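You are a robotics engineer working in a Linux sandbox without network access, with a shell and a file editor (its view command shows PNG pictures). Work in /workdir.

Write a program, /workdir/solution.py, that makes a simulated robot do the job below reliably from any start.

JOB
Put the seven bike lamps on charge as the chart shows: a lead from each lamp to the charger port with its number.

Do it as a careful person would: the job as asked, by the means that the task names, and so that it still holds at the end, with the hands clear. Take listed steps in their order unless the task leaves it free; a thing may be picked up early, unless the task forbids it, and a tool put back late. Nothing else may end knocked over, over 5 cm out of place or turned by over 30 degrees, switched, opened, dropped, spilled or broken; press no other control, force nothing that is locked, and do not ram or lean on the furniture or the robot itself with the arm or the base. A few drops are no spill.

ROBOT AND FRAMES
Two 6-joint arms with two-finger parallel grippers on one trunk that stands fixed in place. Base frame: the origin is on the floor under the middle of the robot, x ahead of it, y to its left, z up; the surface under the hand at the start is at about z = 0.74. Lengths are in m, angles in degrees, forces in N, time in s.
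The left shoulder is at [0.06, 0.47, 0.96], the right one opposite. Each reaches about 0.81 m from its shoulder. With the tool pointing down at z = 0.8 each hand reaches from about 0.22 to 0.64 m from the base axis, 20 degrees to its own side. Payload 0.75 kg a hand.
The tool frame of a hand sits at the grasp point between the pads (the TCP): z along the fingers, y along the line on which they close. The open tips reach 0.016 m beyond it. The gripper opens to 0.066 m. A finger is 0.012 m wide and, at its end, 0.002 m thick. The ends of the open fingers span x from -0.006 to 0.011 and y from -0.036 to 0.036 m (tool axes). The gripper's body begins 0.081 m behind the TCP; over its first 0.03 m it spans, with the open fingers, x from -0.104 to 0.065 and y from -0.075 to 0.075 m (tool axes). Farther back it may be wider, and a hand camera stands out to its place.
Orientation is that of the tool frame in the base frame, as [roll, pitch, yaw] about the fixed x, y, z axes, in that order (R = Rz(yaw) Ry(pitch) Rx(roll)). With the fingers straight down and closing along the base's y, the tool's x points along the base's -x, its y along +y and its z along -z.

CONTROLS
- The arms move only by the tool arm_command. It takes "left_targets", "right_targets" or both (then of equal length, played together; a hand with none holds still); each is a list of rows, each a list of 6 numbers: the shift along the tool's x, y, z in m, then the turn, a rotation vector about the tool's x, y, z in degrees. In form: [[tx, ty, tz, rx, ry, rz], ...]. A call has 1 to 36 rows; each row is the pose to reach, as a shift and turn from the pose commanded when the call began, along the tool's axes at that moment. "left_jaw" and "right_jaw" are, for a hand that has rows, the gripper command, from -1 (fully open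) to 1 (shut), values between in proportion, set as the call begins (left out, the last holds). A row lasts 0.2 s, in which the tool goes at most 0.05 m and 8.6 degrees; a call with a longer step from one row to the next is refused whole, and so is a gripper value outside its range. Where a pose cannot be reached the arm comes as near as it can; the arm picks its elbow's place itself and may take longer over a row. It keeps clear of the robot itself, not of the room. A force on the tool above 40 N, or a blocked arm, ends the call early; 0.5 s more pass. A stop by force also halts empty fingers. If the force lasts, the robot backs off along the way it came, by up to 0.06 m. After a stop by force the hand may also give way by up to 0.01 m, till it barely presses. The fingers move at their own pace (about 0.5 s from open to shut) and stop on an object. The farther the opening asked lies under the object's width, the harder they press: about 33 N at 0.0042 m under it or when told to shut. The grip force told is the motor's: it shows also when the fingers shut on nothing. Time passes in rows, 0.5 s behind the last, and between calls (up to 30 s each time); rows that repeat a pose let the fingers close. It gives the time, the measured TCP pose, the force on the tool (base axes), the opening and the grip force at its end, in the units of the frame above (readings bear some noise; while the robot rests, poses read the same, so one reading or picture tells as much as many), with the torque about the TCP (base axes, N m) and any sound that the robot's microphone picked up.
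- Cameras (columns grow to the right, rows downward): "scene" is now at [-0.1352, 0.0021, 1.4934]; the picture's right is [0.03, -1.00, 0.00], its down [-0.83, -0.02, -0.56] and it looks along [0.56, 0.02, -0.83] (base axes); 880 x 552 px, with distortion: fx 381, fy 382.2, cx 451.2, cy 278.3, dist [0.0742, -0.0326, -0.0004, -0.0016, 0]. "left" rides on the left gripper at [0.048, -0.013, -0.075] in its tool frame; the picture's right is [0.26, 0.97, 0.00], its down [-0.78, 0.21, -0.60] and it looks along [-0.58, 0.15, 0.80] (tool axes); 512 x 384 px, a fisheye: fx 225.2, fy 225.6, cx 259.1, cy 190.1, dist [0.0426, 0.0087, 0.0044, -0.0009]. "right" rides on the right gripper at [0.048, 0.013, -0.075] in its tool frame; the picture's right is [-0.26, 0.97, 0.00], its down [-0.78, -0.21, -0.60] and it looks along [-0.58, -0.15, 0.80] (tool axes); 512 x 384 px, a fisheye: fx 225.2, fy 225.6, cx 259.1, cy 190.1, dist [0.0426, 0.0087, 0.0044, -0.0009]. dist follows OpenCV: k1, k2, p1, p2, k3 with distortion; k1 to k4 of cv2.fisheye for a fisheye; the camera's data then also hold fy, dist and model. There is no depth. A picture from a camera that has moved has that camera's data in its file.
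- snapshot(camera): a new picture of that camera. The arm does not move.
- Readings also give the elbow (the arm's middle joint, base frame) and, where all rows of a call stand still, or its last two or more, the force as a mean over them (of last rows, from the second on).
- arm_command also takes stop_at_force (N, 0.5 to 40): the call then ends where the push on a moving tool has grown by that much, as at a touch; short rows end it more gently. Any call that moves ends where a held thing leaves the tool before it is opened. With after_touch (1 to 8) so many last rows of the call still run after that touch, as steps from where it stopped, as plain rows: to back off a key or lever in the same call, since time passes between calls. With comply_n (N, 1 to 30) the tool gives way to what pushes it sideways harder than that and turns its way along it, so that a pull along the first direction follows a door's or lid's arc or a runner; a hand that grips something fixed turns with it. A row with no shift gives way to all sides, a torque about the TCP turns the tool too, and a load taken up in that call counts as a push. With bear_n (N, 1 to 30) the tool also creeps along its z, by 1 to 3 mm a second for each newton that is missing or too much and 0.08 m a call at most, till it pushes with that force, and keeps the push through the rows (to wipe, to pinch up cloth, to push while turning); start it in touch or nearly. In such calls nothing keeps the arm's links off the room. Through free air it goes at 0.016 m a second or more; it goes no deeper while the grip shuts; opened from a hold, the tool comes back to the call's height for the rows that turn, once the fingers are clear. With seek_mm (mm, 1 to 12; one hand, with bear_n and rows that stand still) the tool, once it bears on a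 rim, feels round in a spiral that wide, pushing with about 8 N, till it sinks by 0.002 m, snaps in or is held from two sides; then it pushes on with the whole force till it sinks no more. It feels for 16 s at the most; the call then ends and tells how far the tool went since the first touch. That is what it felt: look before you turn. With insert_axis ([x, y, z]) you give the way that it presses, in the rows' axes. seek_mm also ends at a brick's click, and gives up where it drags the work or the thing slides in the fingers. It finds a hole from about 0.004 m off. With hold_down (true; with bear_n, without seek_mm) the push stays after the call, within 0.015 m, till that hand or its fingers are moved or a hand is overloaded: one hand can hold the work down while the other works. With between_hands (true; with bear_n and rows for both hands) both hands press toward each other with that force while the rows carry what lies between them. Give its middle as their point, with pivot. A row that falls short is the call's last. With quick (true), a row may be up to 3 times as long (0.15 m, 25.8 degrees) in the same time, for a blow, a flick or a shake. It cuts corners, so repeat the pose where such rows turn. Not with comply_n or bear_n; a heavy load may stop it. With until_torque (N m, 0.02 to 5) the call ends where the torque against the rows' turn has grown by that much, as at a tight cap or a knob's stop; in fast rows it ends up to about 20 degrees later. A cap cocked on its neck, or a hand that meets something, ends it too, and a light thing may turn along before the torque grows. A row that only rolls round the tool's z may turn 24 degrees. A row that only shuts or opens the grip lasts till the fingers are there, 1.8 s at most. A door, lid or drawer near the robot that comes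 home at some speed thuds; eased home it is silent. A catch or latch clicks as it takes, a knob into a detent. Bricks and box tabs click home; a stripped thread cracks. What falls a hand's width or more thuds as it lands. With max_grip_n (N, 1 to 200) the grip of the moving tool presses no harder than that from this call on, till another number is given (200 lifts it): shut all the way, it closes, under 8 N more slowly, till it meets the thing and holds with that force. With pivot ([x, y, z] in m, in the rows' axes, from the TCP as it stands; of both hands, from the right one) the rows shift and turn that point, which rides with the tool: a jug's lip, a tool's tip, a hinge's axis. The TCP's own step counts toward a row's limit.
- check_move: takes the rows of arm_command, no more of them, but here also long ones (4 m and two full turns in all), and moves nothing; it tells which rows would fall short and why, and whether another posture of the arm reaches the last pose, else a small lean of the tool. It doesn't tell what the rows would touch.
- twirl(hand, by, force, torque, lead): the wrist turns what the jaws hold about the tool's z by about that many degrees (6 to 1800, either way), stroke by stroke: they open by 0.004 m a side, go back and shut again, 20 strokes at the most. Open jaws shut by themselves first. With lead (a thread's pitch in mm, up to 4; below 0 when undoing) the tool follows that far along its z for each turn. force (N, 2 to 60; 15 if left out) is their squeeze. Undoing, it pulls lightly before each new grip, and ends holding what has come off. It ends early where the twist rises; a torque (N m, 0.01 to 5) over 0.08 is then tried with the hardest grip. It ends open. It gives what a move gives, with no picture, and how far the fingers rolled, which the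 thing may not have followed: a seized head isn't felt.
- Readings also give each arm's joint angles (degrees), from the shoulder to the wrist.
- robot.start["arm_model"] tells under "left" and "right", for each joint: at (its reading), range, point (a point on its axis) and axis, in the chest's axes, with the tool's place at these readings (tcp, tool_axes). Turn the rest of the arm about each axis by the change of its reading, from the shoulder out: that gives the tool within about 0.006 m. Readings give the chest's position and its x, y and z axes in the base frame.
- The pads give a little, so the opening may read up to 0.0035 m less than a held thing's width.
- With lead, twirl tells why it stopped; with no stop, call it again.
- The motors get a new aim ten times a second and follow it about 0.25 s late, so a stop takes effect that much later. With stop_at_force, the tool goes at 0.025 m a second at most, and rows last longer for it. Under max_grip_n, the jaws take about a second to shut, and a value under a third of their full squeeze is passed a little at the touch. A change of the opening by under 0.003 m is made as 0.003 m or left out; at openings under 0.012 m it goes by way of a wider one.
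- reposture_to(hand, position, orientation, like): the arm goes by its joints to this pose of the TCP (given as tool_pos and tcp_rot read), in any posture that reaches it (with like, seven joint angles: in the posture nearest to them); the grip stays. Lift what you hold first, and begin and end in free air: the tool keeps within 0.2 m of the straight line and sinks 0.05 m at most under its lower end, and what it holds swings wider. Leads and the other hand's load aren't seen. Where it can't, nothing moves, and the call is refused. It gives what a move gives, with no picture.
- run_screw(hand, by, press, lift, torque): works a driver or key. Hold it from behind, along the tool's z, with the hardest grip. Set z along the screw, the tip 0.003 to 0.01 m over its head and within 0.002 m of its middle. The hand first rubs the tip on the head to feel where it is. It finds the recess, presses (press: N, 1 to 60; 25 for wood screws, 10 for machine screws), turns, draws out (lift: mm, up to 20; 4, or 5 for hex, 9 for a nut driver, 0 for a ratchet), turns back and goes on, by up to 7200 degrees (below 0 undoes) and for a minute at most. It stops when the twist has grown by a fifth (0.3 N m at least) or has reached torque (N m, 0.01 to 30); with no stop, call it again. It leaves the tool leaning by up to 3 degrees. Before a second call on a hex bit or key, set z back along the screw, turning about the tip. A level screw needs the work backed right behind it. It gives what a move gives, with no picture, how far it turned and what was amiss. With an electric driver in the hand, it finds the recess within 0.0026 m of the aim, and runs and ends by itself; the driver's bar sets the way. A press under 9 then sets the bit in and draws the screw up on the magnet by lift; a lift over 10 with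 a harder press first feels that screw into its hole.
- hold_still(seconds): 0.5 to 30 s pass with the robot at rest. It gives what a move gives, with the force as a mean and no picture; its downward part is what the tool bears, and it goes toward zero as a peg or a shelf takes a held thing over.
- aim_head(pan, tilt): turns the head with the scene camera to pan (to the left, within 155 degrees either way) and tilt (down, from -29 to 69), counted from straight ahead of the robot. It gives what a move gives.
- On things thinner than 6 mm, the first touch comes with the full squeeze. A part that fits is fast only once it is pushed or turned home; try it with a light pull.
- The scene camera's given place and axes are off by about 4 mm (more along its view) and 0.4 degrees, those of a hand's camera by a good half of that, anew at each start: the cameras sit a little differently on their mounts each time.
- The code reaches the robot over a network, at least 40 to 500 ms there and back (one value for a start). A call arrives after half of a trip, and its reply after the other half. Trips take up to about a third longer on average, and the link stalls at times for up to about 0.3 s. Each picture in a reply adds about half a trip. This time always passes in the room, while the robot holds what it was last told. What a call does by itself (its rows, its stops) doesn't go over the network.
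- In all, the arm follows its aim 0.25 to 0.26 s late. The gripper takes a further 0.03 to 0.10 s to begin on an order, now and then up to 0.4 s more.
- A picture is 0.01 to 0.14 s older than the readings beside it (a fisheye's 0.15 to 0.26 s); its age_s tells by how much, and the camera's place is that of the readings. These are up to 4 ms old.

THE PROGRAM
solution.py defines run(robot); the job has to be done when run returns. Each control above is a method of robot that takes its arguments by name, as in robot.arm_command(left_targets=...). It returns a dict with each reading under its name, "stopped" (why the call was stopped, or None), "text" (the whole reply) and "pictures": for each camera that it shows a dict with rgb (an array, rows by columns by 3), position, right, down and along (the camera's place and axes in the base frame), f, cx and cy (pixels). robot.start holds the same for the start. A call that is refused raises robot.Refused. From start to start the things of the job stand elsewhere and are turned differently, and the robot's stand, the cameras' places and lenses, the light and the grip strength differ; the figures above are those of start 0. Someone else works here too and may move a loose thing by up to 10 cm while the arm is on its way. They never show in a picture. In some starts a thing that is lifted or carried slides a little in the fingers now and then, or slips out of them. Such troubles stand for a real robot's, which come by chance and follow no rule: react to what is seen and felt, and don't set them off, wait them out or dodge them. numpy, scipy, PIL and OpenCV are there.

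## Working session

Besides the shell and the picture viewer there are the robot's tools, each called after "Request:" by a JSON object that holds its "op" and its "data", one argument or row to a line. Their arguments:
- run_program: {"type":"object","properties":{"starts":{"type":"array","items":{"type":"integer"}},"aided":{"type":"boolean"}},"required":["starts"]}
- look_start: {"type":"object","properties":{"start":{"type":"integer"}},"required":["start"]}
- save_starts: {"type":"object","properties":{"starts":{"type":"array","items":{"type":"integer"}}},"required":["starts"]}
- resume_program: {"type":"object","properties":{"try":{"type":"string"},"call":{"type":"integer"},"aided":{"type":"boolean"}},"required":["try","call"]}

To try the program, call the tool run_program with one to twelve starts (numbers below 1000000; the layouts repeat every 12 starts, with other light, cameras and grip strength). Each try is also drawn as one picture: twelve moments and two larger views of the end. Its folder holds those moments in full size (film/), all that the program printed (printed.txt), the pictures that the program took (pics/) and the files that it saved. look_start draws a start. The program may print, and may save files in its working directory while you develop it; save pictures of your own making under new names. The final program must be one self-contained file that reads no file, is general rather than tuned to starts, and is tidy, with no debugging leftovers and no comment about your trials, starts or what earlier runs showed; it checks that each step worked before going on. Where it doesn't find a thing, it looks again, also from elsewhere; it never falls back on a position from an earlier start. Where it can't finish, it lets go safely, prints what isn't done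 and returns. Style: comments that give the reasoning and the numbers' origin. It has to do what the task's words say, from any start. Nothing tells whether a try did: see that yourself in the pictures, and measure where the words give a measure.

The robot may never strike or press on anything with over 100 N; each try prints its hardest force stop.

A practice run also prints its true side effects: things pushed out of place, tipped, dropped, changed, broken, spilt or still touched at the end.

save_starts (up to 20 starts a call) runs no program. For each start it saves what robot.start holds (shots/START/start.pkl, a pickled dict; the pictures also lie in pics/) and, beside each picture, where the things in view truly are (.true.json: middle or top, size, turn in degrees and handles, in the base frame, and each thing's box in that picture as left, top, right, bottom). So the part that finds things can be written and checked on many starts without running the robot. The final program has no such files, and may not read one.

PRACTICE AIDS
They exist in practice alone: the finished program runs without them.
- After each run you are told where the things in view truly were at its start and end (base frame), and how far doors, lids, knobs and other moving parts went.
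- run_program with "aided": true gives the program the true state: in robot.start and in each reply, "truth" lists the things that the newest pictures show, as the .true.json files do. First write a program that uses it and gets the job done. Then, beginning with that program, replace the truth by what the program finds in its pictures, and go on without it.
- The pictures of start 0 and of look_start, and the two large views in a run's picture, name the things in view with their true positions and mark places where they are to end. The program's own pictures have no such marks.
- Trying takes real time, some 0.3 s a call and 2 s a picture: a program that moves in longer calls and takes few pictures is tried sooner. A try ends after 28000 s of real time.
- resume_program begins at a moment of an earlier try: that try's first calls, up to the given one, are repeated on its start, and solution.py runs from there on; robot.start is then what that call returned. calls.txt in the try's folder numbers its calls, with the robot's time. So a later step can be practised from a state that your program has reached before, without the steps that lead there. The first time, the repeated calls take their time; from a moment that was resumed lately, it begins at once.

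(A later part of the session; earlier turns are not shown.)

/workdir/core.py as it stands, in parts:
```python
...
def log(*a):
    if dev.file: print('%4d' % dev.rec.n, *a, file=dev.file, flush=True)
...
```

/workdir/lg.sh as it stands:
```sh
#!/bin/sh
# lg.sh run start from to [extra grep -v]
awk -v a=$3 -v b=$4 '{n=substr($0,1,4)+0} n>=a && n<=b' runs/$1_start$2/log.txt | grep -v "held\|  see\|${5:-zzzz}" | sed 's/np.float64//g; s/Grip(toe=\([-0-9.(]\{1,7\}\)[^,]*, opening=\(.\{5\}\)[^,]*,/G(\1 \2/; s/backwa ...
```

```bash
cd /workdir && cat src/6_hand.py
```

```text
# ---------------------------------------------------------------- one arm
HEEL, TOE = np.array([8.1, 0, 16.3]) * MM, np.array([-1.8, 0, 16.0]) * MM
OPEN = 0.066
CASING = np.array(list(itertools.product((-0.104, 0, 0.065), (-0.075, 0, 0.075), [-0.078])))

SLANTS = np.array(list(itertools.product(range(-45, 46, 15), range(0, 61, 12))))

def slanted(point, R, tail):
    """The poses, turned and leant away from the attitude `R`, that have the tool's point `tail` at `point`."""
    return [(point - turned @ tail, turned) for turned in (turn('z', yaw) @ R @ turn('y', -lean) for yaw, lean in SLANTS)]

class Hand:
    GIVE = np.array([0.75, 0.19, 0.11, 0.9, 0.5, 4.0])

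    def __init__(self, robot, side):
        self.robot, self.side, self.sign = robot, side, 1 if side == 'left' else -1
        self.model = ArmModel(side, robot.start)
        self.reply = robot.start
        self.aim = read_pose(robot.start, side)
        self.sag = np.array([0, -0.3, 0, 0, 0, 0.0])
        self.drag = np.array([0.13, 0.7, 0.4, 0.25, 0.3, 0.25])
        self.parked = self.shut = self.snapped = self.popped = self.fell_short = False

    def joints(self):
        return inverse(self.side, *read_pose(self.reply, self.side))

    def pose(self):
        return self.model.tool(self.joints())

    def gap(self):
        return self.reply[self.side + '_finger_gap']

    def strain(self, p, R):
        """0 for an easy pose, growing toward a stretched arm or a straight wrist; infinite out of reach."""
        q, wrist = self.model.joints_for(p, R), p - WRIST * R[:, 2]
        elbow, heading = q[2] - CRANK, np.degrees(np.arctan2(-R[0, 1], R[1, 1]))
        if not (20 < elbow < 150 and q[1] < 68 and 14 < q[4] < 100 and abs(q[3]) < 100 and abs(q[5]) < 168 and abs(q[0] - heading - q[5]) < 120):
            return np.inf
        if np.hypot(wrist[0], max(abs(wrist[1]) - 0.15, 0)) < 0.18:
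            return np.inf
        casing = p + CASING @ R.T
        near = np.max((0.175 - casing[:, 0]) * (casing[:, 2] < 0.88), initial=0)
        return (max(50 - elbow, 0) / 14) ** 2 + (max(30 - q[4], 0) / 8) ** 2 + (max(q[1] - 62, 0) / 4) ** 2 + (near / 0.005) ** 2

    def easy_way(self, legs, R_to, tail):
        """For each leg the poses that take the tool's point `tail` through its points, the tool leaning and turning on the way
        as the arm's reach asks and ending in the attitude `R_to`; None if there are none."""
        p, R = self.pose()
        points, ends = [p + R @ tail], [0]
        for leg in legs:
            points += [point for point, _ in between([(point, R) for point in points[-1:] + leg], 0.06, 360)]
            ends.append(len(points) - 1)
        swing = to_rotvec(R.T @ R_to)
        jumps = 0.3 * (((SLANTS[:, None] - SLANTS[None]) / [15, 12]) ** 2).sum(2)
        plain = np.abs(SLANTS).sum(1).argmin()
        cost, ways = np.where(np.arange(len(SLANTS)) == plain, 0, np.inf), [[] for _ in SLANTS]
        for k in range(1, len(points)):
            poses = slanted(points[k], R @ from_rotvec(swing * k / ends[-1]), tail)
            before = (cost + jumps).argmin(1)
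            cost = (cost + jumps).min(1) + [self.strain(*pose) for pose in poses] + np.abs(SLANTS).sum(1) / 200
            ways = [ways[i] + [pose] for i, pose in zip(before, poses)]
        return [ways[plain][first:last] for first, last in zip(ends, ends[1:])] if np.isfinite(cost[plain]) else None

    def command(self, aims, **options):
        """One call through poses as the motors read them. Gives whether it ran to its end."""
        p0, R0 = self.aim
        rows = [np.r_[R0.T @ (p - p0), to_rotvec(R0.T @ R)].tolist() for p, R in aims]
        self.reply = self.robot.arm_command(**{self.side + '_targets': rows}, **options)
        for sound in re.findall('snap|pop', str(self.reply.get('heard'))):
            self.popped |= sound == 'pop'
            self.snapped = sound == 'snap'
        if 'heard' in self.reply: log('   HEARD', self.reply['heard'])  #DEV
        if self.reply['stopped'] and 'stop_at_force' not in options: log('   STOP', self.side, self.reply['stopped'][:110])  #DEV
        if 'out of reach' in self.reply['text']: log('   SHORT', re.search('row .*', self.reply['text'])[0][:110])  #DEV
        ended = not self.reply['stopped'] and 'out of reach' not in self.reply['text']
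        self.aim = aims[-1] if ended else read_pose(self.reply, self.side)
        return ended

    def find_aim(self, *directions):
        """Any stop sets the aim to the measured pose, and a small step against a contact or the joints' friction brings one."""
        for direction in directions:
            if not self.reply['stopped']:
                p, R = self.aim
                self.command([(p + k * 3 * MM * direction, R) for k in (1, 2, 3)], stop_at_force=0.5)
        if not self.reply['stopped']:
            log('   NO RESYNC')  #DEV
            self.aim = read_pose(self.reply, self.side)

    def send(self, aims, gap=None, **options):
        """Go through poses as the motors read them; overlong steps and calls are split. Gives whether nothing ended it early."""
        if gap is not None:
            options[self.side + '_jaw'], self.shut = float(1 - 2 * gap / OPEN), gap == 0
        aims, before = list(between([self.aim] + list(aims), 0.048, 8.2)), self.joints()
        ended = all(self.command(aims[first:first + 36], **options) for first in range(0, len(aims), 36))
        self.fell_short = 'out of reach' in self.reply['text']
        if not ended:
            self.find_aim(UP)
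        self.parked = False
        self.model.moved(0.98 * np.exp(-np.abs(self.joints() - before).max() / 25))
        return ended

    def move(self, *poses, step=0.035, free=True, **options):
        """Go through true poses, aiming past each by what the joints' friction and sag will hold back."""
        q = self.joints()
        lag, way, aims = inverse(self.side, *self.aim) - q, np.zeros(6), []
        for p, R in between([self.pose(), *poses], step, 6.5):
            goal = self.model.joints_for(p, R)
            moves = np.abs(goal - q) > 0.03
            way = np.where(moves, np.sign(goal - q), way)
            lag = np.where(moves, self.sag + way * self.drag, lag)
            q = np.where(moves, goal, q)
            aims.append(forward(self.side, q + lag))
        arrived = self.send(aims + aims[-1:], **options)
        if free and arrived:
            miss = np.clip(q - self.joints(), -0.6, 0.6) * (way != 0)
            self.sag += 0.4 * miss
            self.drag = np.maximum(self.drag + 0.15 * miss * way, 0.05)
        return arrived

    def glide(self, poses):
        """Go through `poses` in one call without setting a hanging plug swinging. On its lead it swings once in 1.2 s, or 6 rows,
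        and a running mean over just that time cancels the swing; it is taken twice, as the time is not known exactly."""
        fine = np.array([np.r_[p, R.ravel()] for p, R in (self.pose(), *between([self.pose(), *poses], 0.003, 0.6))])
        rows = fine[np.linspace(0, len(fine) - 1, min(len(fine) // 10 + 2, 26)).round().astype(int)]
        for _ in range(2):
            rows = np.lib.stride_tricks.sliding_window_view(np.pad(rows, ((5, 5), (0, 0)), 'edge'), 6, axis=0).mean(2)
        return self.move(*((row[:3], nearest_rotation(row[3:].reshape(3, 3))) for row in rows[1:]), step=0.045)

    def creep(self, shift):
        """A slow, straight step that keeps the joints' lag as it is."""
        p, R = self.aim
        self.send(between([(p, R), (p + shift, R)], 1.2 * MM, 1))

    def grip(self, gap):
        self.send([self.aim] * 3, gap=gap)

    def bear(self, inward, force, rows=3, **options):
        """Let the robot push along `inward` by itself, then take the load off. Gives the tool's pose under that load."""
        self.send([self.aim] * rows, bear_n=force, insert_axis=(self.pose()[1].T @ inward).tolist(), **options)
        loaded = self.pose()
        self.find_aim(inward, -inward)
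        return loaded

    def press(self, point, direction, steps):
        """Go through (true pose, force) steps, pushing `point` (tool axes) along `direction`, by aiming past each by the joints' give."""
        q = self.joints()
        def at(q):
            p, R = self.model.tool(q)
            return p + R @ point
        levers = np.stack([(at(q + d) - at(q)) / np.radians(0.01) for d in np.eye(6) * 0.01])
        p, R = forward(self.side, q)
        go = inverse(self.side, p + 3 * MM * direction, R) - q
        lag = self.sag + self.drag * np.sign(go) * (np.abs(go) > 0.02 * np.abs(go).max())
        self.send([forward(self.side, self.model.joints_for(*pose) + lag + self.GIVE * (levers @ direction) * force) for pose, force in steps])

    def park(self):
        if not self.parked:
            p, R = self.pose()
            self.move((np.r_[p[:2], max(p[2], TABLE + 0.12)], R), (np.array([0.32, self.sign * 0.38, TABLE + 0.19]), attitude(0, 0)), step=0.045)
            self.parked = True

    def look(self, station, skip=(), least=1):
        """A picture, placed by the arm's model after that has learnt from the station's marks in it."""
        raw = Camera(self.robot.snapshot(camera=self.side)['pictures'][self.side])
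        q = self.model.joints_of(raw)
        raw.clear = open_view(raw.placed(*self.model.mount()), self.gap())
        self.marks = self.model.register(raw, q, station, skip, least)
        return self.model.camera(raw, q)
```

```bash
cd /workdir && cat src/7_track.py; grep -c noway runs/025_start*/log.txt | tr '\n' ' '; ls runs/025_start108 runs/025_start108/film | head -40
```

```text
# ---------------------------------------------------------------- which plug is which
class Plug:
    def __init__(self, kind, place):
        self.kind, self.place, self.pitch = kind, place, 0
        self.lead = self.partner = self.socket = None
        self.snapped = self.seated = False
        self.adrift = self.misses = self.topples = 0

class Lead:
    def __init__(self, wide, end):
        self.plugs, self.white = (wide, end), wide.kind.white
        wide.lead, wide.partner, end.lead, end.partner = self, end, self, wide
        self.layer = self.setbacks = self.restarts = 0

    def places(self):
        return [plug.place for plug in self.plugs]

    def ends_in(self):
        return sum(plug.seated for plug in self.plugs)

def distance(a, b):
    return np.hypot(a[0] - b[0], a[1] - b[1])

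def apart(a, b):
    """How far a plug has moved between two places; a turn counts by what it moves its ends."""
    return distance(a, b) + 0.02 * np.radians(abs(wrap(a[2] - b[2])))

def doubt(credit):
    return 25 * max(0.78 - credit, 0)

def pair_up(found):
    """The leads as they were laid out, each with its two plugs side by side, and whether all are sure."""
    leads, sure = [], True
    for wide, end, count in ((BLACK_WIDE, ROUND, 4), (WHITE_WIDE, SMALL, 3)):
        wides, ends = (sorted((one for one in found if one[0] is kind), key=lambda one: -one[2])[:count + 2] for kind in (wide, end))
        cost = np.array([[apart(a[1], b[1]) / 0.015 + doubt(a[2]) + doubt(b[2]) for b in ends] for a in wides]).reshape(len(wides), len(ends))
        pairs = sorted(zip(*linear_sum_assignment(cost.clip(max=25))), key=lambda pair: cost[pair])[:count]
        sure &= len(pairs) == count and all(cost[pair] < 7 for pair in pairs)
        leads += [Lead(Plug(*wides[i][:2]), Plug(*ends[j][:2])) for i, j in pairs]
    return leads, sure

def in_view(cameras, plug):
    p, R = lying(plug.kind, plug.place)
    ends = p + np.outer([-0.03, 0, 0.025], R[:, 0])
    return any(np.linalg.norm((p - camera.p)[:2]) < 0.8 * (camera.p[2] - TABLE) and camera.sample(ends[None], camera.clear).min() > 0.5 for camera in cameras)

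def identify(plugs, found, cameras, refuted):
    """The likeliest match of the plugs on the table to the things seen: {plug: sighting}."""
    things, readings = gather(found), {}
    cost = np.full((len(plugs), len(things) + len(plugs)), 1e3)
    for i, plug in enumerate(plugs):
        for j, thing in enumerate(things):
            one = next((one for one in thing if one.kind is plug.kind), None)
            if one:
                strikes = sum(kind is plug.kind and apart(one.place, place) < 0.012 for kind, place in refuted)
                credit = one.credit - 0.5 * max(thing[0].credit - one.credit, 0) - 0.11 * strikes
                d = apart(plug.place, one.place)
                moved = 1 + 1.2 * np.log1p(d / 0.01) + d / plug.adrift if plug.adrift else 2 * np.log1p(d / 0.004) + d / 0.05
                cost[i, j] = moved - (0 if strikes else 10 * np.exp(-(d / 0.006) ** 2)) + doubt(credit) - np.clip(50 * (credit - 0.62), 0, 10)
                readings[i, j] = one._replace(credit=credit)
        cost[i, len(things) + i] = 9 if in_view(cameras, plug) else 5
    return {plugs[i]: readings[i, j] for i, j in zip(*linear_sum_assignment(cost)) if j < len(things)}

def strands(places, length=0.21):
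    """Points along the cable of a loose lead, which runs about straight back from both plugs to its bend."""
    return np.array([place[:2] - back * heading_vector(place[2])[:2] for place in places for back in np.arange(0, length + 0.01, 0.015)])

def overlap(places, lead):
    """Whether a lead with its plugs at `places` would lie across this loose one."""
    return np.linalg.norm(strands(places)[:, None] - strands(lead.places()), axis=-1).min() < 0.02

def covered(place, span, face):
    """How far (above 0) a loose plug lies within the loop of a lead that is plugged in at the two y of `span`."""
    inside = min(place[1] - min(span), max(span) - place[1])
    return inside + 0.025 - 0.4 * max(face - 0.06 - place[0], 0)

def snags(places, span, white, face):
    """For each end of a loose lead, the risk to its other plug if this end goes in first; `span` holds the y of their sockets.
    The cable may come to lie on that plug, or drag it off. And where the one passes the other a loop forms, which rolls
    a flat plug on its edge once it is drawn tight; a white lead would even have to be crossed back again."""
    risks = []
    for first, side in ((0, 1), (1, -1)):
        (_, y_first, _), (x, y, _) = places[first], places[1 - first]
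        cable = y_first + (span[first] - y_first) * np.clip((x - face + 0.27) / 0.2, 0, 1)
        loop = 20 if white else first * (0.5 + max(distance((x, y), (face - 0.038, span[first])) - 0.16, 0) / 0.012)
        risks.append(max(0.06 - abs(cable - y), 0) / 0.02 + max(abs(span[first] - y) - 0.26, 0) / 0.05 + loop * (side * (span[first] - y) < 0))
    return risks

def plan(leads, spans, face):
    """Leads of one colour in the order to take them, each with its lamp; `spans` holds each lamp's (y of port, y of lamp)."""
    def cost(lead, lamp, others, later):
        span, places = spans[lamp], [place for other in others for place in other.places()]
        depths = np.array([covered(place, span, face) for place in places])
        cramped = np.array([1 + (abs(place[1]) < abs(np.mean(span))) for place in places])
        barred = sum(min(span) < y < max(span) for other in later for y in spans[other])
        ways = np.abs([place[1] - y for place, y in zip(lead.places(), span)]).clip(max=0.3)
        return (cramped * np.clip(depths / 0.02, 0, 1)) @ (1 + depths / 0.1) + 0.2 * barred + 10 * ways @ ways \
            + 1.5 * len(others) * (ways.max() == 0.3) + 0.25 * min(3, *snags(lead.places(), span, lead.white, face))

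    @functools.cache
    def best(leads, lamps):
        ways = [(cost(lead, lamp, leads - {lead}, lamps - {lamp}), (lead, lamp), best(leads - {lead}, lamps - {lamp})) for lead in leads for lamp in lamps]
        return min(((now + later, [step] + steps) for now, step, (later, steps) in ways), key=lambda way: way[0], default=(0, []))
    return best(frozenset(leads), frozenset(spans))[1]
runs/025_start102/log.txt:0 runs/025_start103/log.txt:1 runs/025_start104/log.txt:1 runs/025_start105/log.txt:1 runs/025_start106/log.txt:1 runs/025_start107/log.txt:8 runs/025_start108/log.txt:7 runs/025_start109/log.txt:0 runs/025_start110/log.txt:0 runs/025_start111/log.txt:1 runs/025_start112/log.txt:1 runs/025_start113/log.txt:1 runs/025_start108:
calls.txt
film
film.png
log.txt
pics
printed.txt
rec000.pkl
rec001.pkl
rec002.pkl
rec003.pkl
rec004.pkl
solution.py

runs/025_start108/film:
00_0s.png
01_35s.png
02_102s.png
03_152s.png
04_201s.png
05_286s.png
06_370s.png
07_412s.png
08_476s.png
09_540s.png
10_639s.png
11_676s.png
```

```bash
cd /workdir && cat > an25c.py <<'E'
import json, glob, numpy as np
for f in sorted(glob.glob('runs/025_start*/log.txt')):
    H=[json.loads(l.split('DATA ',1)[1]) for l in open(f) if 'DATA {"what": "hang"' in l]
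    o=[];rest=[]
    for h in H:
        t=h['truth']
        if 'wide' in t and 'small' in t:
            lo=min((t['wide'],t['small']),key=lambda t:t['centre'][2])
            o.append((h['t'],(np.array(lo['centre'][:2])-h['tail'][:2])*1000,lo['foot_top_z'][0],h['tail'][2]))
    ts=[x[0] for x in o]
    print(f[14:17],'xy', ' '.join('%.0f,%.0f'%tuple(x[1]) for x in o[:16]), '| foot min %.3f med %.3f'%(min(x[2] for x in o),np.median([x[2] for x in o])), 'tailz %.3f'%np.median([x[3] for x in o]))
E
python an25c.py; grep -h HOIST runs/023_start*/log.txt | awk '{print $2,$3,$4,$5,$6}' | sort | uniq -c; python land3.py 023 | cut -c1-170
```

```text
102 xy -24,-65 -45,362 -9,18 -7,15 -5,12 -3,9 -1,7 1,5 10,-8 10,-8 10,-8 10,-8 10,-8 5,5 -36,3 -39,-14 | foot min 0.740 med 0.792 tailz 1.202
103 xy -60,207 -22,-168 -22,-168 -22,-168 -22,-168 -22,-168 -22,-168 -22,-169 -22,-169 -22,-169 -22,-169 -22,-169 -9,11 -6,-21 -6,-2 -30,-20 | foot min 0.740 med 0.780 tailz 1.198
104 xy 26,122 -26,13 -24,11 -23,8 -22,6 -21,5 -20,3 -10,-16 -10,-16 -10,-16 -10,-16 -10,-16 -41,8 -42,-20 -21,-17 -41,6 | foot min 0.740 med 0.782 tailz 1.200
105 xy 27,162 -23,35 -19,28 -16,23 -14,19 -12,17 -10,13 -1,-0 -1,-0 -1,-0 -1,-0 -1,-0 -24,18 -39,6 -46,-4 -34,36 | foot min 0.740 med 0.785 tailz 1.202
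106 xy -17,-47 -33,388 -20,14 -14,13 -9,12 -6,11 -4,11 -3,11 -3,9 -3,9 -3,9 -3,9 -3,9 -22,15 -32,8 -30,5 | foot min 0.740 med 0.784 tailz 1.200
107 xy -33,424 -18,8 -15,23 -16,16 -19,5 -38,18 -35,2 -25,13 -30,37 -16,39 -35,2 -32,22 -7,13 -9,-1 -29,48 -33,42 | foot min 0.740 med 0.785 tailz 1.198
108 xy -164,278 -18,7 -47,-39 -44,-2 -42,-3 -35,-7 -31,11 -19,0 -40,4 -25,2 -35,-12 -28,9 -24,-17 -41,-24 -9,-6 | foot min 0.740 med 0.791 tailz 1.199
109 xy -33,-56 -44,374 -39,42 -37,38 -35,35 -33,31 -32,29 -30,26 -22,8 -22,8 -22,8 -22,8 -22,8 -11,11 -28,10 -42,23 | foot min 0.740 med 0.786 tailz 1.199
110 xy -25,-60 -36,376 -28,13 -26,13 -24,12 -23,12 -22,12 -20,12 -6,9 -6,9 -6,9 -6,9 -6,9 -30,-2 -27,-7 -37,3 | foot min 0.739 med 0.782 tailz 1.198
111 xy -72,141 -23,27 -18,21 -15,16 -12,12 -9,8 -7,6 -1,-3 -1,-3 -1,-3 -1,-3 -1,-3 -37,19 -18,-10 -16,-16 -25,11 | foot min 0.740 med 0.784 tailz 1.201
112 xy -21,-54 -37,374 -34,8 -32,8 -30,8 -29,7 -27,7 -26,7 -13,5 -13,5 -13,5 -13,5 -13,5 -35,12 -53,16 -35,4 | foot min 0.740 med 0.788 tailz 1.199
113 xy -2,137 -35,29 -31,22 -29,17 -27,13 -25,9 -24,6 -19,-5 -19,-5 -19,-5 -19,-5 -18,-5 -34,-14 -16,-27 -25,4 -30,-15 | foot min 0.740 med 0.781 tailz 1.200
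     21 HOIST black wide 0 True
      1 HOIST round 0 True 
      6 HOIST small flat 0 True
     40 HOIST white wide 0 True
114   48 white wide l 0 from (483  304  -25) to (439  540   0)  | HELD (  -4   -3  -18) | other ( -20  -88  -32)
114  205 black wide r 0 from (480 -159  -10) to (399   36   0)  | other (  11  -65  -17)
114  330 white wide r 0 from (372 -194  -18) to (399  -12   0)  | other (  35  -88   -2)
114  395 white wide l 0 from (435  536  -15) to (399    0   0)  | HELD (   3    1   -8) | other (  20 -105  -27)
114  462 white wide g 0 from (  0    0    0) to (439 -204   0)  | HELD (  -3   -2  -29) | other (  -8   79   56)
114  479 white wide r 0 from (437 -208  -19) to (399  -12   0)  | HELD (  -4   -0  -20) | other (  13  -96   19)
114  503 small flat r 0 from (414 -108    8) to (419  -36   0)  | other ( -14   26  -38) | HELD (  -3   -8   20)
114  518 white wide r 0 from (405  -11  -36) to (439 -132   0)  | HELD (  -1    5   -9)
114  547 white wide r 0 from (457 -111   -4) to (399  -12   0)  | HELD (  -8  -14   -0)
114  576 white wide r 0 from (389  -30   -5) to (419  -12   0)  | HELD (  -1    5   -9) | other ( -21  -61    2)
114  640 white wide g 0 from (  0    0    0) to (399  -24   0)  | HELD (   8   -4  -21) | other (  -1  -30   -8)
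115   38 white wide l 0 from (475  265  -31) to (432  528   0)  | HELD (   1   -2  -12) | other ( -19  -81  -31)
115   55 black wide l 0 from (374  135   30) to (412   60   0)  | other (  18   23  -10)
115  223 black wide r 0 from (388 -154  -38) to (392   24   0)  | HELD (   4   -1   -8) | other (   2  -60  -18)
115  388 white wide l 0 from (434  525  -11) to (392   12   0)  | HELD (  -1    7   -8) | other (  15  -92  -13)
116   38 white wide l 0 from (448  245    3) to (438  540   0)  | HELD (   0   -4  -11) | other (  -6  -79  -20)
116   55 black wide l 0 from (498  347    7) to (398  420  35)  | HELD (   2    1    0) | other (  -4  -60    1)
116  212 black wide r 0 from (456 -138  -12) to (398   36   0)  | other (  10  -64  -12)
116  380 white wide l 0 from (439  535  -10) to (398    0   0)  | HELD (   5    5  -12) | other (  12  -44   -8)
117   38 white wide l 0 from (496  230   11) to (442  528   0)  | other ( -12  -79  -21)
117  206 black wide r 0 from (453 -145   10) to (402   48   0)  | other (  14  -60  -10)
117  383 white wide l 0 from (444  524   -9) to (402   12   0)  | HELD (   8    6  -11) | other (  17  -53  -11)
118   50 white wide l 0 from (466  242  -21) to (440  540   0) 
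118  203 black wide r 0 from (426 -145    3) to (400   72  35)  | HELD (   3   -4   12) | other (  15  -72   -8)
118  366 white wide l 0 from (440  539   -5) to (400   12   0)  | HELD (  10  -10   -1) | other (  25  -58  -49)
119   38 white wide l 0 from (499  225  -30) to (438  528   0)  | HELD (  -1   -3  -10) | other (  -4  -77  -20)
119  198 black wide r 0 from (460 -158   -7) to (398   24   0)  | other (  14  -59   -7)
119  382 white wide l 0 from (438  523   -9) to (398  -12   0)  | HELD (  -1    9  -17) | other (   6  -41  -12)
120   38 white wide l 0 from (410  222    2) to (434  540   0)  | other (  -8  -40    2)
120  108 black wide l 0 from (395  327   75) to (394  372   0) 
120  219 black wide r 0 from (472 -158   31) to (394   36   0)  | HELD (   8    2   -8) | other (  20  -58   -3)
120  387 white wide l 0 from (433  539   -6) to (394   12   0)  | HELD (   7    6  -27) | other (  34   58   29)
120  402 white wide l 0 from (401   18  -24) to (394    0   0)  | HELD (   2    6  -12) | other (  -0  -37   -7)
121   48 white wide l 0 from (474  263  -19) to (439  540   0)  | HELD (  -2   -4  -12) | other (  -9  -76  -20)
121  215 black wide r 0 from (437 -131   31) to (399   36   0)  | other (   3  -68  -12)
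121  399 white wide l 0 from (439  535   -9) to (399   12   0)  | HELD (   5    4   51) | other (   9 -189  -58)
121  426 small flat r 0 from (405 -177  -57) to (399  -24   0)  | other (   0  -70   41) | HELD (  -2    7  -15)
121  444 small flat l 0 from (394  -16  -15) to (399  -36   0)  | other (  -8  -61   38)
121  470 small flat r 0 from (398  -38    9) to (419  -36   0)  | other ( -26  -69   30) | HELD (   2   11   20)
121  487 white wide r 0 from (392 -101   35) to (399   36  35)  | HELD (   2  -23    8) | other ( -44 -200   94)
121  520 white wide r 0 from (398   16   12) to (419    0   0)  | HELD (   4   20  -14)
121  549 white wide r 0 from (419   19  -11) to (419    0   0)  | HELD (   1  -24   28) | other (  -4  -82  167)
121  566 white wide r 0 from (419  -23   28) to (439 -168   0)  | HELD ( -12    6   18) | other ( -16  -37  142)
121  581 white wide r 0 from (429 -163   16) to (399    0   0)  | HELD (  -9   -0   13) | other (  -8  -90  -74)
121  608 small flat r 0 from (387  -94  -70) to (439 -252   0) 
122   48 white wide l 0 from (438  235  -13) to (440  528   0)  | HELD (   1   -4  -10) | other (  -3  -33    8)
122  222 black wide r 0 from (446 -154   28) to (400   24   0)  | other (   8  -62   -8)
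122  278 black wide g 0 from (  0    0    0) to (400   60   0)  | HELD (   3    5  -11) | other (   6  -49   -9)
122  341 white wide r 0 from (449 -170    1) to (440 -216   0)  | other ( -18  -35    0)
122  457 white wide l 0 from (442  525   -6) to (400    0   0)  | HELD (   4    9  -13) | other (  12  -43  -11)
123   38 small flat l 0 from (401  196   20) to (451  468   0)  | other ( -11   45    8)
123   61 black wide l 0 from (507  315    1) to (451  408   0)  | other ( -15  -58  -11)
123  232 black wide r 0 from (416 -147   24) to (411   24   0)  | HELD (   0   -4   -8) | other (  -0  -63  -17)
123  282 black wide g 0 from (  0    0    0) to (411   60   0)  | HELD (   2    3   -8) | other (   5  -52  -10)
123  450 white wide l 0 from (440  512    8) to (411    0   0)  | HELD (   4    5  -12) | other (  23  -54  -17)
124   38 white wide l 0 from (401  266    4) to (442  540   0)  | HELD (   1   -5  -20) | other (   0  -74  -20)
124   57 black wide l 0 from (404  347   58) to (402  420   0)  | HELD (   1   -3  -10) | other ( -11  -58   -7)
124   99 black wide l 0 from (420  137  -79) to (442  144   0)  | HELD (  -5  -28   -2) | other ( -15  -56  -36)
124  229 black wide r 0 from (477 -127    8) to (402   36   0)  | other (   7  -62  -11)
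124  441 white wide l 0 from (442  535  -14) to (402   12   0)  | HELD (   4    7  -19) | other (   8  -36  -10)
125   38 white wide l 0 from (438  239   12) to (437  540   0) 
125   54 white wide r 0 from (466   47    5) to (437  -36   0)  | HELD (   5  -12   23) | other (   6   13   37) | other (  39   -6   12)
125   81 black wide r 0 from (461   37   19) to (397   36   0)  | other (  13  -93   -7) | HELD (   1   -4   -3)
125  243 round      r 0 from (397  -91  -20) to (417   12   0)  | other ( -12   25   -7) | other (  34  -51   22)
125  311 white wide r 0 from (451  -39   19) to (437  -48   0)  | HELD (  -3    2   10) | other ( -30  139   37)
125  330 black wide r 0 from (483 -150   -6) to (397   36   0)  | other (   7  -99  -18)
125  414 white wide r 0 from (430  -44   11) to (437  -96   0)  | HELD (  -2    4   20) | other ( -12  -54  -28)
125  535 white wide l 0 from (440  544   -6) to (397   12   0)  | HELD (   4    1  -17) | other (  13  -51  -13)
```

```bash
cd /workdir && cat show.py fin.py | head -60; ./lg.sh 023 114 385 660 'see|clear|sitting|DRIVE|PROBE|SEEK|HEARD|pull|again|lean' | cut -c1-150 | head -120
```

```text
"""show.py run start idx... : pictures at those call numbers (nearest picture at or before) -> /tmp/a.png"""
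import sys,dev,cv2,numpy as np
L=dev.load('runs/%s_start%s'%(sys.argv[1],sys.argv[2])); ims=[]
for i in map(int,sys.argv[3:]):
    while L[i][0]!='snapshot': i-=1
    (k,p),=L[i][2]['pictures'].items(); rgb=p['rgb']
    if k=='scene': rgb=cv2.resize(rgb[180:372,300:600] if 0 else rgb[165:390,290:590],(640,480),interpolation=cv2.INTER_CUBIC)
    else: rgb=cv2.resize(rgb,(640,480),interpolation=cv2.INTER_CUBIC)
    rgb=np.ascontiguousarray(rgb); cv2.putText(rgb,'%d %s'%(i,k),(4,18),0,0.6,(255,0,0),2); ims.append(rgb)
n=2 if len(ims) in(2,4) else 3
while len(ims)%n: ims.append(ims[0]*0)
cv2.imwrite('/tmp/a.png',np.vstack([np.hstack(ims[k:k+n]) for k in range(0,len(ims),n)])[...,::-1])
"""fin.py run idx starts... : rectified scene picture number idx of each start"""
import sys,dev as D,cv2,numpy as np
from w1 import top
rows=[]; run=sys.argv[1]; S=1.3; per=3
for s in sys.argv[3:]:
    L=D.load('runs/%s_start%s'%(run,s))
    sc=[i for i,e in enumerate(L) if e[0]=='snapshot' and 'scene' in e[2]['pictures']]
    i=sc[int(sys.argv[2])]
    im=np.ascontiguousarray(top(L[i][2]['pictures']['scene'],S)); cv2.putText(im,'%s %d'%(s,i),(3,12),0,0.45,(255,0,0),1); rows.append(im)
while len(rows)%per: rows.append(rows[0]*0)
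cv2.imwrite('/tmp/a.png',np.vstack([np.hstack(rows[k:k+per]) for k in range(0,len(rows),per)])[...,::-1])
 387 view 0.435 0.537 we(435,536,-13)0.93 st(418,452,-32)0.96
 387 ready? white wide [array([435.2, 536.2, -13.2]), array([417.5, 452.5, -32. ])] False True False
 387 -- shift ['white wide', 'small flat'] None t 631.7
 389 view 0.389 -0.018 
 391 hover left white wide G(0.005 0.027 lean=10, False) match 0.95 [ 0.1 -0.1 -1.3] at [435.3 536.1 -14.6] [0. 0.] []
 391    clear [ 0.   0.   0.   0.   0.   0.   0.   0.   0.   0.   0.   0.   1.9  1.9  1.9  0.   0.   0.  73.7 73.7 73.7] G((0.005 0.032 lean=10, False
 394 take off [-2.9  3.3  0.3] dz 0.2 gap 17.0
 394 spot 7.0 [398.8   0.    0. ]
 395 HOIST white wide 0 True
 404 view 0.399 0.000 we(402,1,-8)0.93 we(418,-104,-26)0.66 st(419,-105,-27)0.75 we(418,-105,-26)0.66
 404    moved white wide [398.8   0.    0. ] [401.8   1.4  -8. ] 0.93
 404    moved small flat [368.8 -50.    0. ] [ 418.6 -105.3  -27.2] 0.75
 404 ready? white wide [array([401.8,   1.4,  -8. ]), array([ 418.6, -105.3,  -27.2])] False False False
 404 == connect white wide socket 4 attempt 0 t 675.1 real 3226
 406 view 0.402 0.001 we(401,1,-7)0.93 st(419,-105,-24)0.69 st(401,-0,-9)0.61 we(418,-105,-25)0.60
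 406 lean 1.6758873670824568 24
 409 hover right white wide G((0.008 0.032 lean=24, False) match 0.91 [ 0.1 -0.   1.2] at [401.4   1.   -6.2] [0. 0.] [4, 17, 18, 19]
 409    clear [0. 0. 0. 0. 0. 0. 0. 0. 0.] G((0.008 0.032 lean=24, False)
 412 take off [-0.8  1.1  0.1] dz 0.3 gap 17.4
 421   PROBE no [-2.5 -0.7  1. ] 3.7s
 422   DRIVE 11 no [-5.5 -0.   1.3] [-17.0, -6.6, 0.3] up -0.7
 423    HEARD snap
 423   DRIVE 14 snap [-10.3   0.1   1.5] [-17.1, -5.9, -0.7] up -0.1
 427   sitting white wide 4 match 0.97 [ 0.3  0.1  0.  -0.9 -0.4]
 429 plan [('w', -0.02, 5)]
 429 == connect small flat socket 13 attempt 0 t 713.4 real 3399
 431 view 0.419 -0.105 we(417,-104,-26)0.66 st(417,-104,-28)0.87 we(417,-104,-25)0.69
 431 lean 0.0 16
 433 hover right small flat G((0.0066 0.027 lean=16, False) match 0.89 [ 0.9 -0.6  4.8] at [ 417.9 -105.   -23.1] [0. 0.] []
 433    clear [ 58.7  35.4  19.6  85.   55.9  33.3 119.8  88.5  56.3] G((0.0066 0.018 lean=16, False)
 433 -- shift ['small flat'] None t 719.2
 435 hover right small flat G(0.005 0.022 lean=18, False) match 0.84 [-0.4  0.5  0. ] at [ 417.6 -104.5  -23.1] [0. 0.] []
 435    clear [ 79.9  54.7  34.8  32.   17.9  10.  149.9 120.3  84.3   4.6   0.5   0.  105.8  94.1  81.4  30.8  30.8  30.8 159.5 158.5 149.6] G((0.016
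 438 take off [ 0.4  1.6 -0.1] dz 0.0 gap 11.8
 438 spot 1.6 [306.8 -52.    0. ]
 443 == connect small flat socket 13 attempt 1 t 733.8 real 3501
 445 view 0.307 -0.052 st(316,-65,-19)0.90
 445    moved small flat [306.8 -52.    0. ] [316.  -64.6 -18.5] 0.90
 445 lean 0.0 16
 447 hover right small flat G((0.0066 0.027 lean=16, False) match 0.88 [ 2.7 -1.7  1.9] at [318.7 -66.3 -16.7] [0. 0.] []
 447    clear [0.  0.  0.  0.  0.  0.  0.3 0.3 0.3] G((0.0066 0.027 lean=16, False)
 450 take off [-0.1  1.7  0.3] dz -0.3 gap 8.1
 452 SETBACK a small flat plug does not lie flat
 452 RESTART white wide
 454   sitting white wide 4 match 0.96 [ 0.5  0.2  0.  -1.1 -0.7]
 457   regrip gap 17.0 [ 5.6 -0.5 11.9]
 458   pull 1 [-7.6 -0.5 -0.1]
 459   pull 6 [-5.8 -0.4  0. ]
 460   pull 12 [-4.8 -0.3 -0.2]
 461    HEARD pop
 461   pull 18 [ 61.2 -42.   13.3]
 461 spot 9.7 [ 438.8 -204.     0. ]
 462 HOIST white wide 0 True
 469 plan [('w', -0.2, 5)]
 471 view 0.439 -0.204 we(432,-125,54)0.62 we(436,-206,-29)0.92 st(430,-125,56)0.86 st(437,-205,-28)0.65 st(437,-205,-28)0.65
 471    moved white wide [ 438.8 -204.     0. ] [ 436.2 -205.7  -29.3] 0.92
 471    moved small flat [ 408.8 -254.     0. ] [ 430.4 -125.1   56.4] 0.86
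 471 ready? white wide [array([ 436.2, -205.7,  -29.3]), array([ 430.4, -125.1,   56.4])] False False True
 471 -- shift ['white wide', 'small flat'] None t 785.9
 473 view 0.389 -0.018 we(433,-127,70)0.79 we(438,-210,-11)0.77 st(434,-127,70)0.87 st(437,-211,-11)0.79 we(433,-127,70)0.80 st(437,-211,-11)0.80
 475 hover right white wide G(0.005 0.027 lean=18, False) match 0.69 [ 1.1 -2.2 10.4] at [ 437.3 -207.8  -18.9] [0. 0.] [13]
 475    clear [  1.1   1.1   1.1   0.5   0.5   0.5   1.1   1.1   1.1   0.    0.    0.   15.2  13.6  12.4 399.1 316.5 263.8 197.2 165.  150.6] G((0.005
 478 take off [-0.3  3.6  0.1] dz 0.0 gap 17.0
 478 spot 4.2 [398.8 -12.    0. ]
 479 HOIST white wide 0 True
 488 view 0.399 -0.012 we(395,-12,-20)0.88 we(412,-108,20)0.78 st(412,-109,19)0.76 st(412,-108,19)0.77
 488    moved white wide [398.8 -12.    0. ] [395.2 -12.4 -19.9] 0.88
 488    moved small flat [368.8 -62.    0. ] [ 412.2 -108.4   18.8] 0.76
 488 ready? white wide [array([395.2, -12.4, -19.9]), array([ 412.2, -108.4,   18.8])] False False False
 488 == connect white wide socket 4 attempt 0 t 821.7 real 3978
 490 view 0.395 -0.012 we(394,-12,-19)0.90 we(412,-108,19)0.76 st(412,-109,19)0.73 st(412,-109,19)0.73
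 490 lean 1.6676084566373852 24
 492 hover right white wide G((0.008 0.032 lean=24, False) match 0.79 [ 1.2 -1.   1.5] at [395.1 -13.3 -17.5] [0. 0.] [19, 20]
 492    clear [0.3 0.3 0.3 0.7 0.7 0.7 0.9 0.9 0.9] G((0.008 0.032 lean=24, False)
 495 take off [-0.4  4.  -0.6] dz 0.7 gap 19.2
 497 -- shift ['white wide', 'small flat'] None t 834.8
 499 hover right small flat G(0.005 0.022 lean=18, False) match 0.87 [  1.4   0.4 -10.6] at [ 413.8 -108.3    8.4] [0. 0.] [19, 20]
 499    clear [100.5  87.9  60.5  92.5  77.6  54.1  85.   77.4  58.   78.5  59.7  37.  230.  199.7 174.2 361.4 322.3 285.3 119.6 119.6 119.6] G((0.016
 502 take off [-1.4  0.8  0.5] dz -0.0 gap 11.8
 502 spot 9.0 [418.8 -36.    0. ]
 503 HOIST small flat 0 True
 510 == connect white wide socket 4 attempt 1 t 865.3 real 4177
 512 view 0.389 0.014 we(405,-10,-38)0.91 st(416,-45,20)0.92
 512    moved white wide [388.8  14.    0. ] [404.6  -9.6 -38.2] 0.91
 512    moved small flat [418.8 -36.    0. ] [416.2 -44.5  19.7] 0.92
 512 lean 2.494812571599664 22
 514 hover right white wide G((0.008 0.032 lean=22, False) match 0.83 [-0.  -1.   1.7] at [404.6 -10.6 -36.5] [0. 0.] [20]
 514    clear [0.  0.  0.  0.  0.  0.  0.8 0.8 0.8] G((0.008 0.032 lean=22, False)
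 517 take off [-0.1  0.   0.2] dz -0.1 gap 19.2
 517 spot 10.2 [ 438.8 -132.     0. ]
 518 HOIST white wide 0 True
 525 == connect white wide socket 4 attempt 2 t 899.4 real 4363
 527 view 0.439 -0.132 we(438,-127,-9)0.86
 527    moved white wide [ 438.8 -132.     0. ] [ 437.5 -126.9   -9.2] 0.86
 527 lean 1.6648206637757035 24
 529 hover right white wide G((0.008 0.032 lean=24, False) match 0.51 [ 8.  -4.6 -0.4] at [ 445.5 -131.5   -9.7] [0. 0.] []
 529    clear [34.3 11.4  4.7 42.3 16.9  8.4 50.4 23.9 14.5] G((0.008 0.023 lean=24, False)
 532 take off [-5.5  5.8 -2.6] dz 4.6 gap 20.0
 534 -- shift ['white wide', 'small flat'] None t 912.6
 536 view 0.389 -0.018 we(438,-136,66)0.62 we(457,-112,-2)0.78 st(438,-136,65)0.64
 538 hover right small flat G(0.005 0.022 lean=18, False) match 0.22 [ 1.  -4.9 -5.6] at [ 409.8 -186.9   -5.6] [0. 0.] []
 539 == connect white wide socket 4 attempt 3 t 919.5 real 4469
 541 view 0.446 -0.131 we(456,-111,-8)0.88 st(456,-110,-8)0.87 st(456,-110,-7)0.84
 541    moved white wide [ 445.5 -131.5   -9.7] [ 456.  -110.7   -8.5] 0.88
 541 lean 1.6662092543929377 24
 543 hover right white wide G((0.008 0.032 lean=24, False) match 0.81 [ 1.5 -0.6  4.8] at [ 457.4 -111.3   -3.7] [0. 0.] []
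 543    clear [15.3  7.4  4.2 21.4  8.   4.8 29.8  8.3  5.1] G((0.008 0.023 lean=24, False)
 546 take off [-2.4  2.3  0.6] dz 0.4 gap 8.9
 546 spot 3.8 [398.8 -12.    0. ]
 547 HOIST white wide 0 True
 554    tip 1 [ -1.8 -26.7   2.6]
 556 == connect white wide socket 4 attempt 4 t 954.7 real 4749
 558 view 0.399 -0.012 we(390,-26,-0)0.88 we(413,-108,31)0.73 st(391,-26,-2)0.72 st(391,-26,-2)0.72
 558    moved white wide [398.8 -12.    0. ] [390.5 -25.9  -0.2] 0.88
 558 lean 1.6639701957037538 24
 560 hover right white wide G((0.008 0.032 lean=24, False) match 0.72 [-0.1 -1.2 -1.7] at [390.4 -27.1  -1.8] [0. 0.] [4, 18, 19, 20]
 560    clear [0. 0. 0. 0. 0. 0. 0. 0. 0.] G((0.008 0.032 lean=24, False)
 563 take off [-0.1 -0.  -0.1] dz 0.1 gap 8.9
 565 -- shift ['white wide', 'small flat'] None t 967.2
 567 hover right small flat G(0.005 0.022 lean=18, False) match 0.19 [-3.2  0.6 -2.9] at [365.6 -61.4  -2.9] [0. 0.] [19, 20]
```

```bash
cd /workdir && python show.py 023 114 389 402 404 470 488 512
```

```text
(no output)
```

View /tmp/a.png

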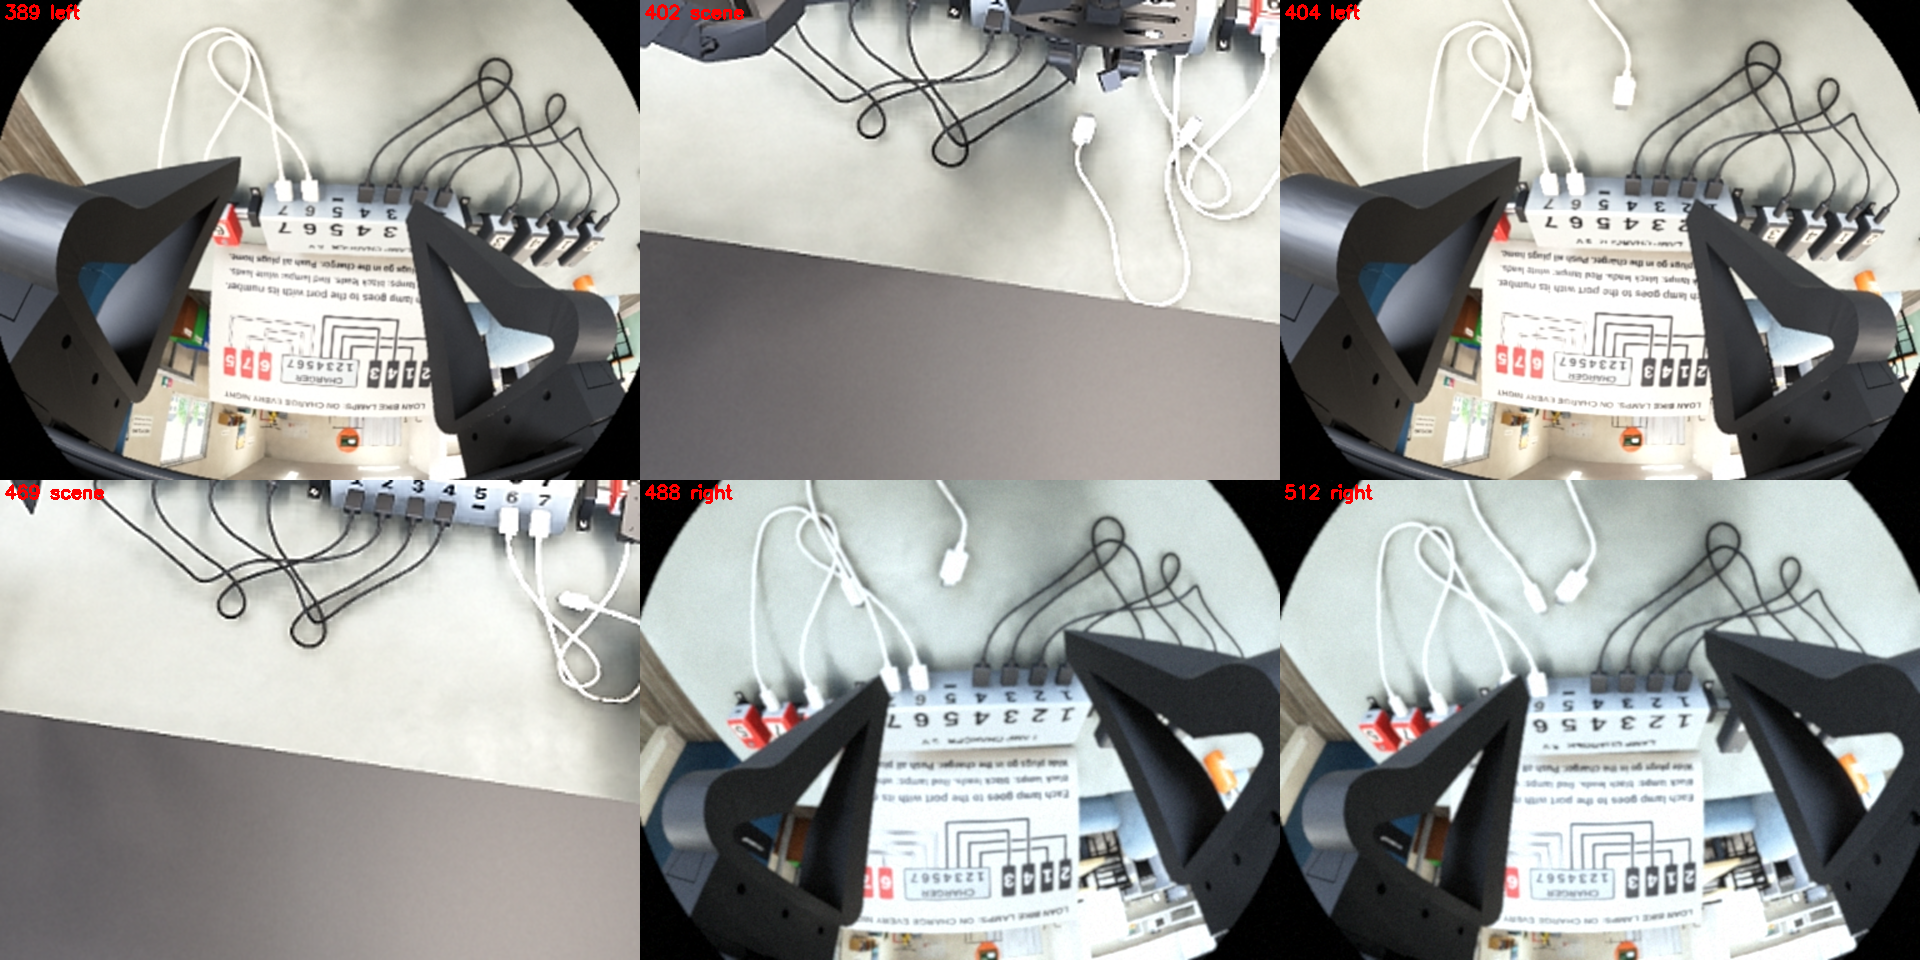

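```bash
cd /workdir && cat devlib.py; cat dev.py | head -60; ls *.py | tr '\n' ' '; grep -l -i replay *.py
```

```text
import os, pickle, time, sys
np.set_printoptions(precision=1, suppress=True, linewidth=220)
class dev:
    class Stop(BaseException): pass
    T0, rec, file = time.time(), None, None
    real = staticmethod(lambda: int(time.time() - dev.T0))
    @staticmethod
    def start_number():
        try: return int(os.getcwd().split('start')[-1])
        except ValueError: return 0
    @staticmethod
    def begin(robot):
        try: dev.file = open('log.txt', 'w')
        except OSError: return robot
        dev.rec = dev.Recorder(robot); return dev.rec
    class Recorder:
        def __init__(s, robot):
            s.robot, s.n, s.start, s.Refused = robot, 0, robot.start, robot.Refused; s.put(('start', {}, s.start, 0))
        def put(s, e):
            with open('rec%03d.pkl' % (s.n // 80), 'ab') as f: pickle.dump(e, f)
        def __getattr__(s, name):
            def call(**k):
                t = time.time(); s.n += 1
                try: r = getattr(s.robot, name)(**k)
                except s.Refused as x: s.put((name, k, str(x), 0)); raise
                s.put((name, k, r, time.time() - t)); return r
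            return call
def log(*a):
    if dev.file: print('%4d' % dev.rec.n, *a, file=dev.file, flush=True)
"""Development only: records every call and reply, and can replay an earlier record up to a call."""
import pickle, time
class Stop(BaseException): pass
def load(path):
    out=[]
    import glob
    for name in sorted(glob.glob(path+'/rec*.pkl')):
        with open(name,'rb') as f:
            while True:
                try: out.append(pickle.load(f))
                except Exception: break
    return out
class Refused(Exception): pass
class Recorder:
    def __init__(s,robot,replay=None,upto=10**9,save=True):
        s.robot=robot; s.old=load(replay) if replay else None; s.upto=upto if replay else 0; s.n=0; s.k=0
        s.Refused=robot.Refused if robot else Refused
        s.start=s.old[0][2] if replay else robot.start
        s.f=open('rec.pkl','wb') if save else None; s.put(('start',{},s.start,0))
    def put(s,e):
        if s.f: pickle.dump(e,s.f); s.f.flush()
    def __getattr__(s,name):
        def call(**k):
            if s.n<s.upto:
                s.k+=1
                if s.k>=len(s.old): raise Stop()
                e=s.old[s.k]
                if e[0]!=name: print('REPLAY MISMATCH',s.k,name,e[0]); raise Stop()
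                s.put(e); s.n+=1
                if isinstance(e[2],str): raise s.Refused(e[2])
                return e[2]
            if s.robot is None: raise Stop()
            t=time.time(); s.n+=1
            try: r=getattr(s.robot,name)(**k)
            except s.Refused as x:
                s.put((name,k,str(x),0)); raise
            s.put((name,k,r,time.time()-t)); return r
        return call

import numpy as np
np.set_printoptions(precision=1,suppress=True,linewidth=220)
REC=[None]; LOG=[None]
def log(*a):
    if LOG[0] is None: return
    r=REC[0]; print('%4d'%(r.n if r else 0),*a,file=LOG[0],flush=True)
def begin(robot,**k):
    LOG[0]=open('log.txt','w'); REC[0]=Recorder(robot,**k); return REC[0]
T0=time.time()
def real(): return int(time.time()-T0)
def start_number():
    import os
    try: return int(os.getcwd().split('start')[-1])
    except ValueError: return 0
an25.py an25b.py an25c.py at.py ba.py blob.py c2.py c3.py cl.py core.py core018.py core019.py core022.py core023.py det.py dev.py devlib.py ds.py dump.py dump22.py ed.py exp.py exp2.py exp3.py exp4.py exp5.py exp6.py exp_hoist.py f2.py f3.py f4.py f5.py feat.py films.py fin.py fitarm.py fuzz.py hv.py hv2.py land.py land2.py land3.py lay.py lay12.py lib.py mont.py noh.py plan.py raw.py scenes.py seq.py show.py sm.py solution.py st.py summ.py sv.py t1.py t10.py t11.py t2.py t3.py t4.py t5.py t6.py t7.py t8.py t9.py w1.py w2.py yaw23.py dev.py
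dump22.py
t2.py
t3.py
```

```bash
cd /workdir && cat dump22.py; cat ed.py; cat build.sh; ls /tmp/*.pkl 2>/dev/null | head
```

```text
import sys,os,pickle,copy,importlib.util,numpy as np
sys.path.insert(0,'/workdir'); import dev as D
spec=importlib.util.spec_from_file_location('m','/workdir/core022.py'); m=importlib.util.module_from_spec(spec); sys.modules['m']=m; spec.loader.exec_module(m)
for s in sys.argv[1:]:
    R=D.Recorder(None,replay='/workdir/runs/022_start'+s,save=False); out=[]
    m.dev.begin=lambda r:r
    orig=m.Job.clearest if not hasattr(m,'orig') else m.orig; m.orig=orig
    def cl(self,camera,plug,grips):
        r=orig(self,camera,plug,grips)
        out.append(dict(n=R.n,rgb=camera.rgb,clear=camera.clear.astype(np.uint8),p=camera.p,R=camera.R,f=camera.f,c=camera.c,k=camera.k,kind=plug.kind.name,place=plug.place.copy(),pitch=plug.pitch,grips=[tuple(g) for g in grips],best=tuple(r[0]),way=r[1]))
        return r
    m.Job.clearest=cl
    job=m.Job(R)
    try: job.work()
    except BaseException as e: print(s,type(e),e)
    pickle.dump(out,open('/workdir/data22/%s.pkl'%s,'wb')); print(s,len(out),R.n,flush=True); del R
def sub(path, a, b, n=1):
    path='/workdir/src/'+path; s=open(path).read(); assert s.count(a)>=1,(path,a); open(path,'w').write(s.replace(a,b) if n==0 else s.replace(a,b,n))
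def between(path, a, b, new):
    path='/workdir/src/'+path; s=open(path).read(); i=s.index(a); j=s.index(b,i) if b else len(s); open(path,'w').write(s[:i]+new+s[j:])
G,O,S,P,M,H,T,J='1_geometry.py','2_outlines.py','3_station.py','4_plugs.py','5_model.py','6_hand.py','7_track.py','8_job.py'
cd /workdir; cat src/[0-9]*.py | sed -e '/^#DEVLIB/{r devlib.py' -e 'd}' > core.py; cp core.py solution.py
/tmp/ba.pkl
/tmp/land.pkl
/tmp/o.pkl
/tmp/rep24.pkl
/tmp/rep25.pkl
/tmp/rep26.pkl
/tmp/rep27.pkl
/tmp/rep28.pkl
/tmp/rep29.pkl
/tmp/rep30.pkl
```

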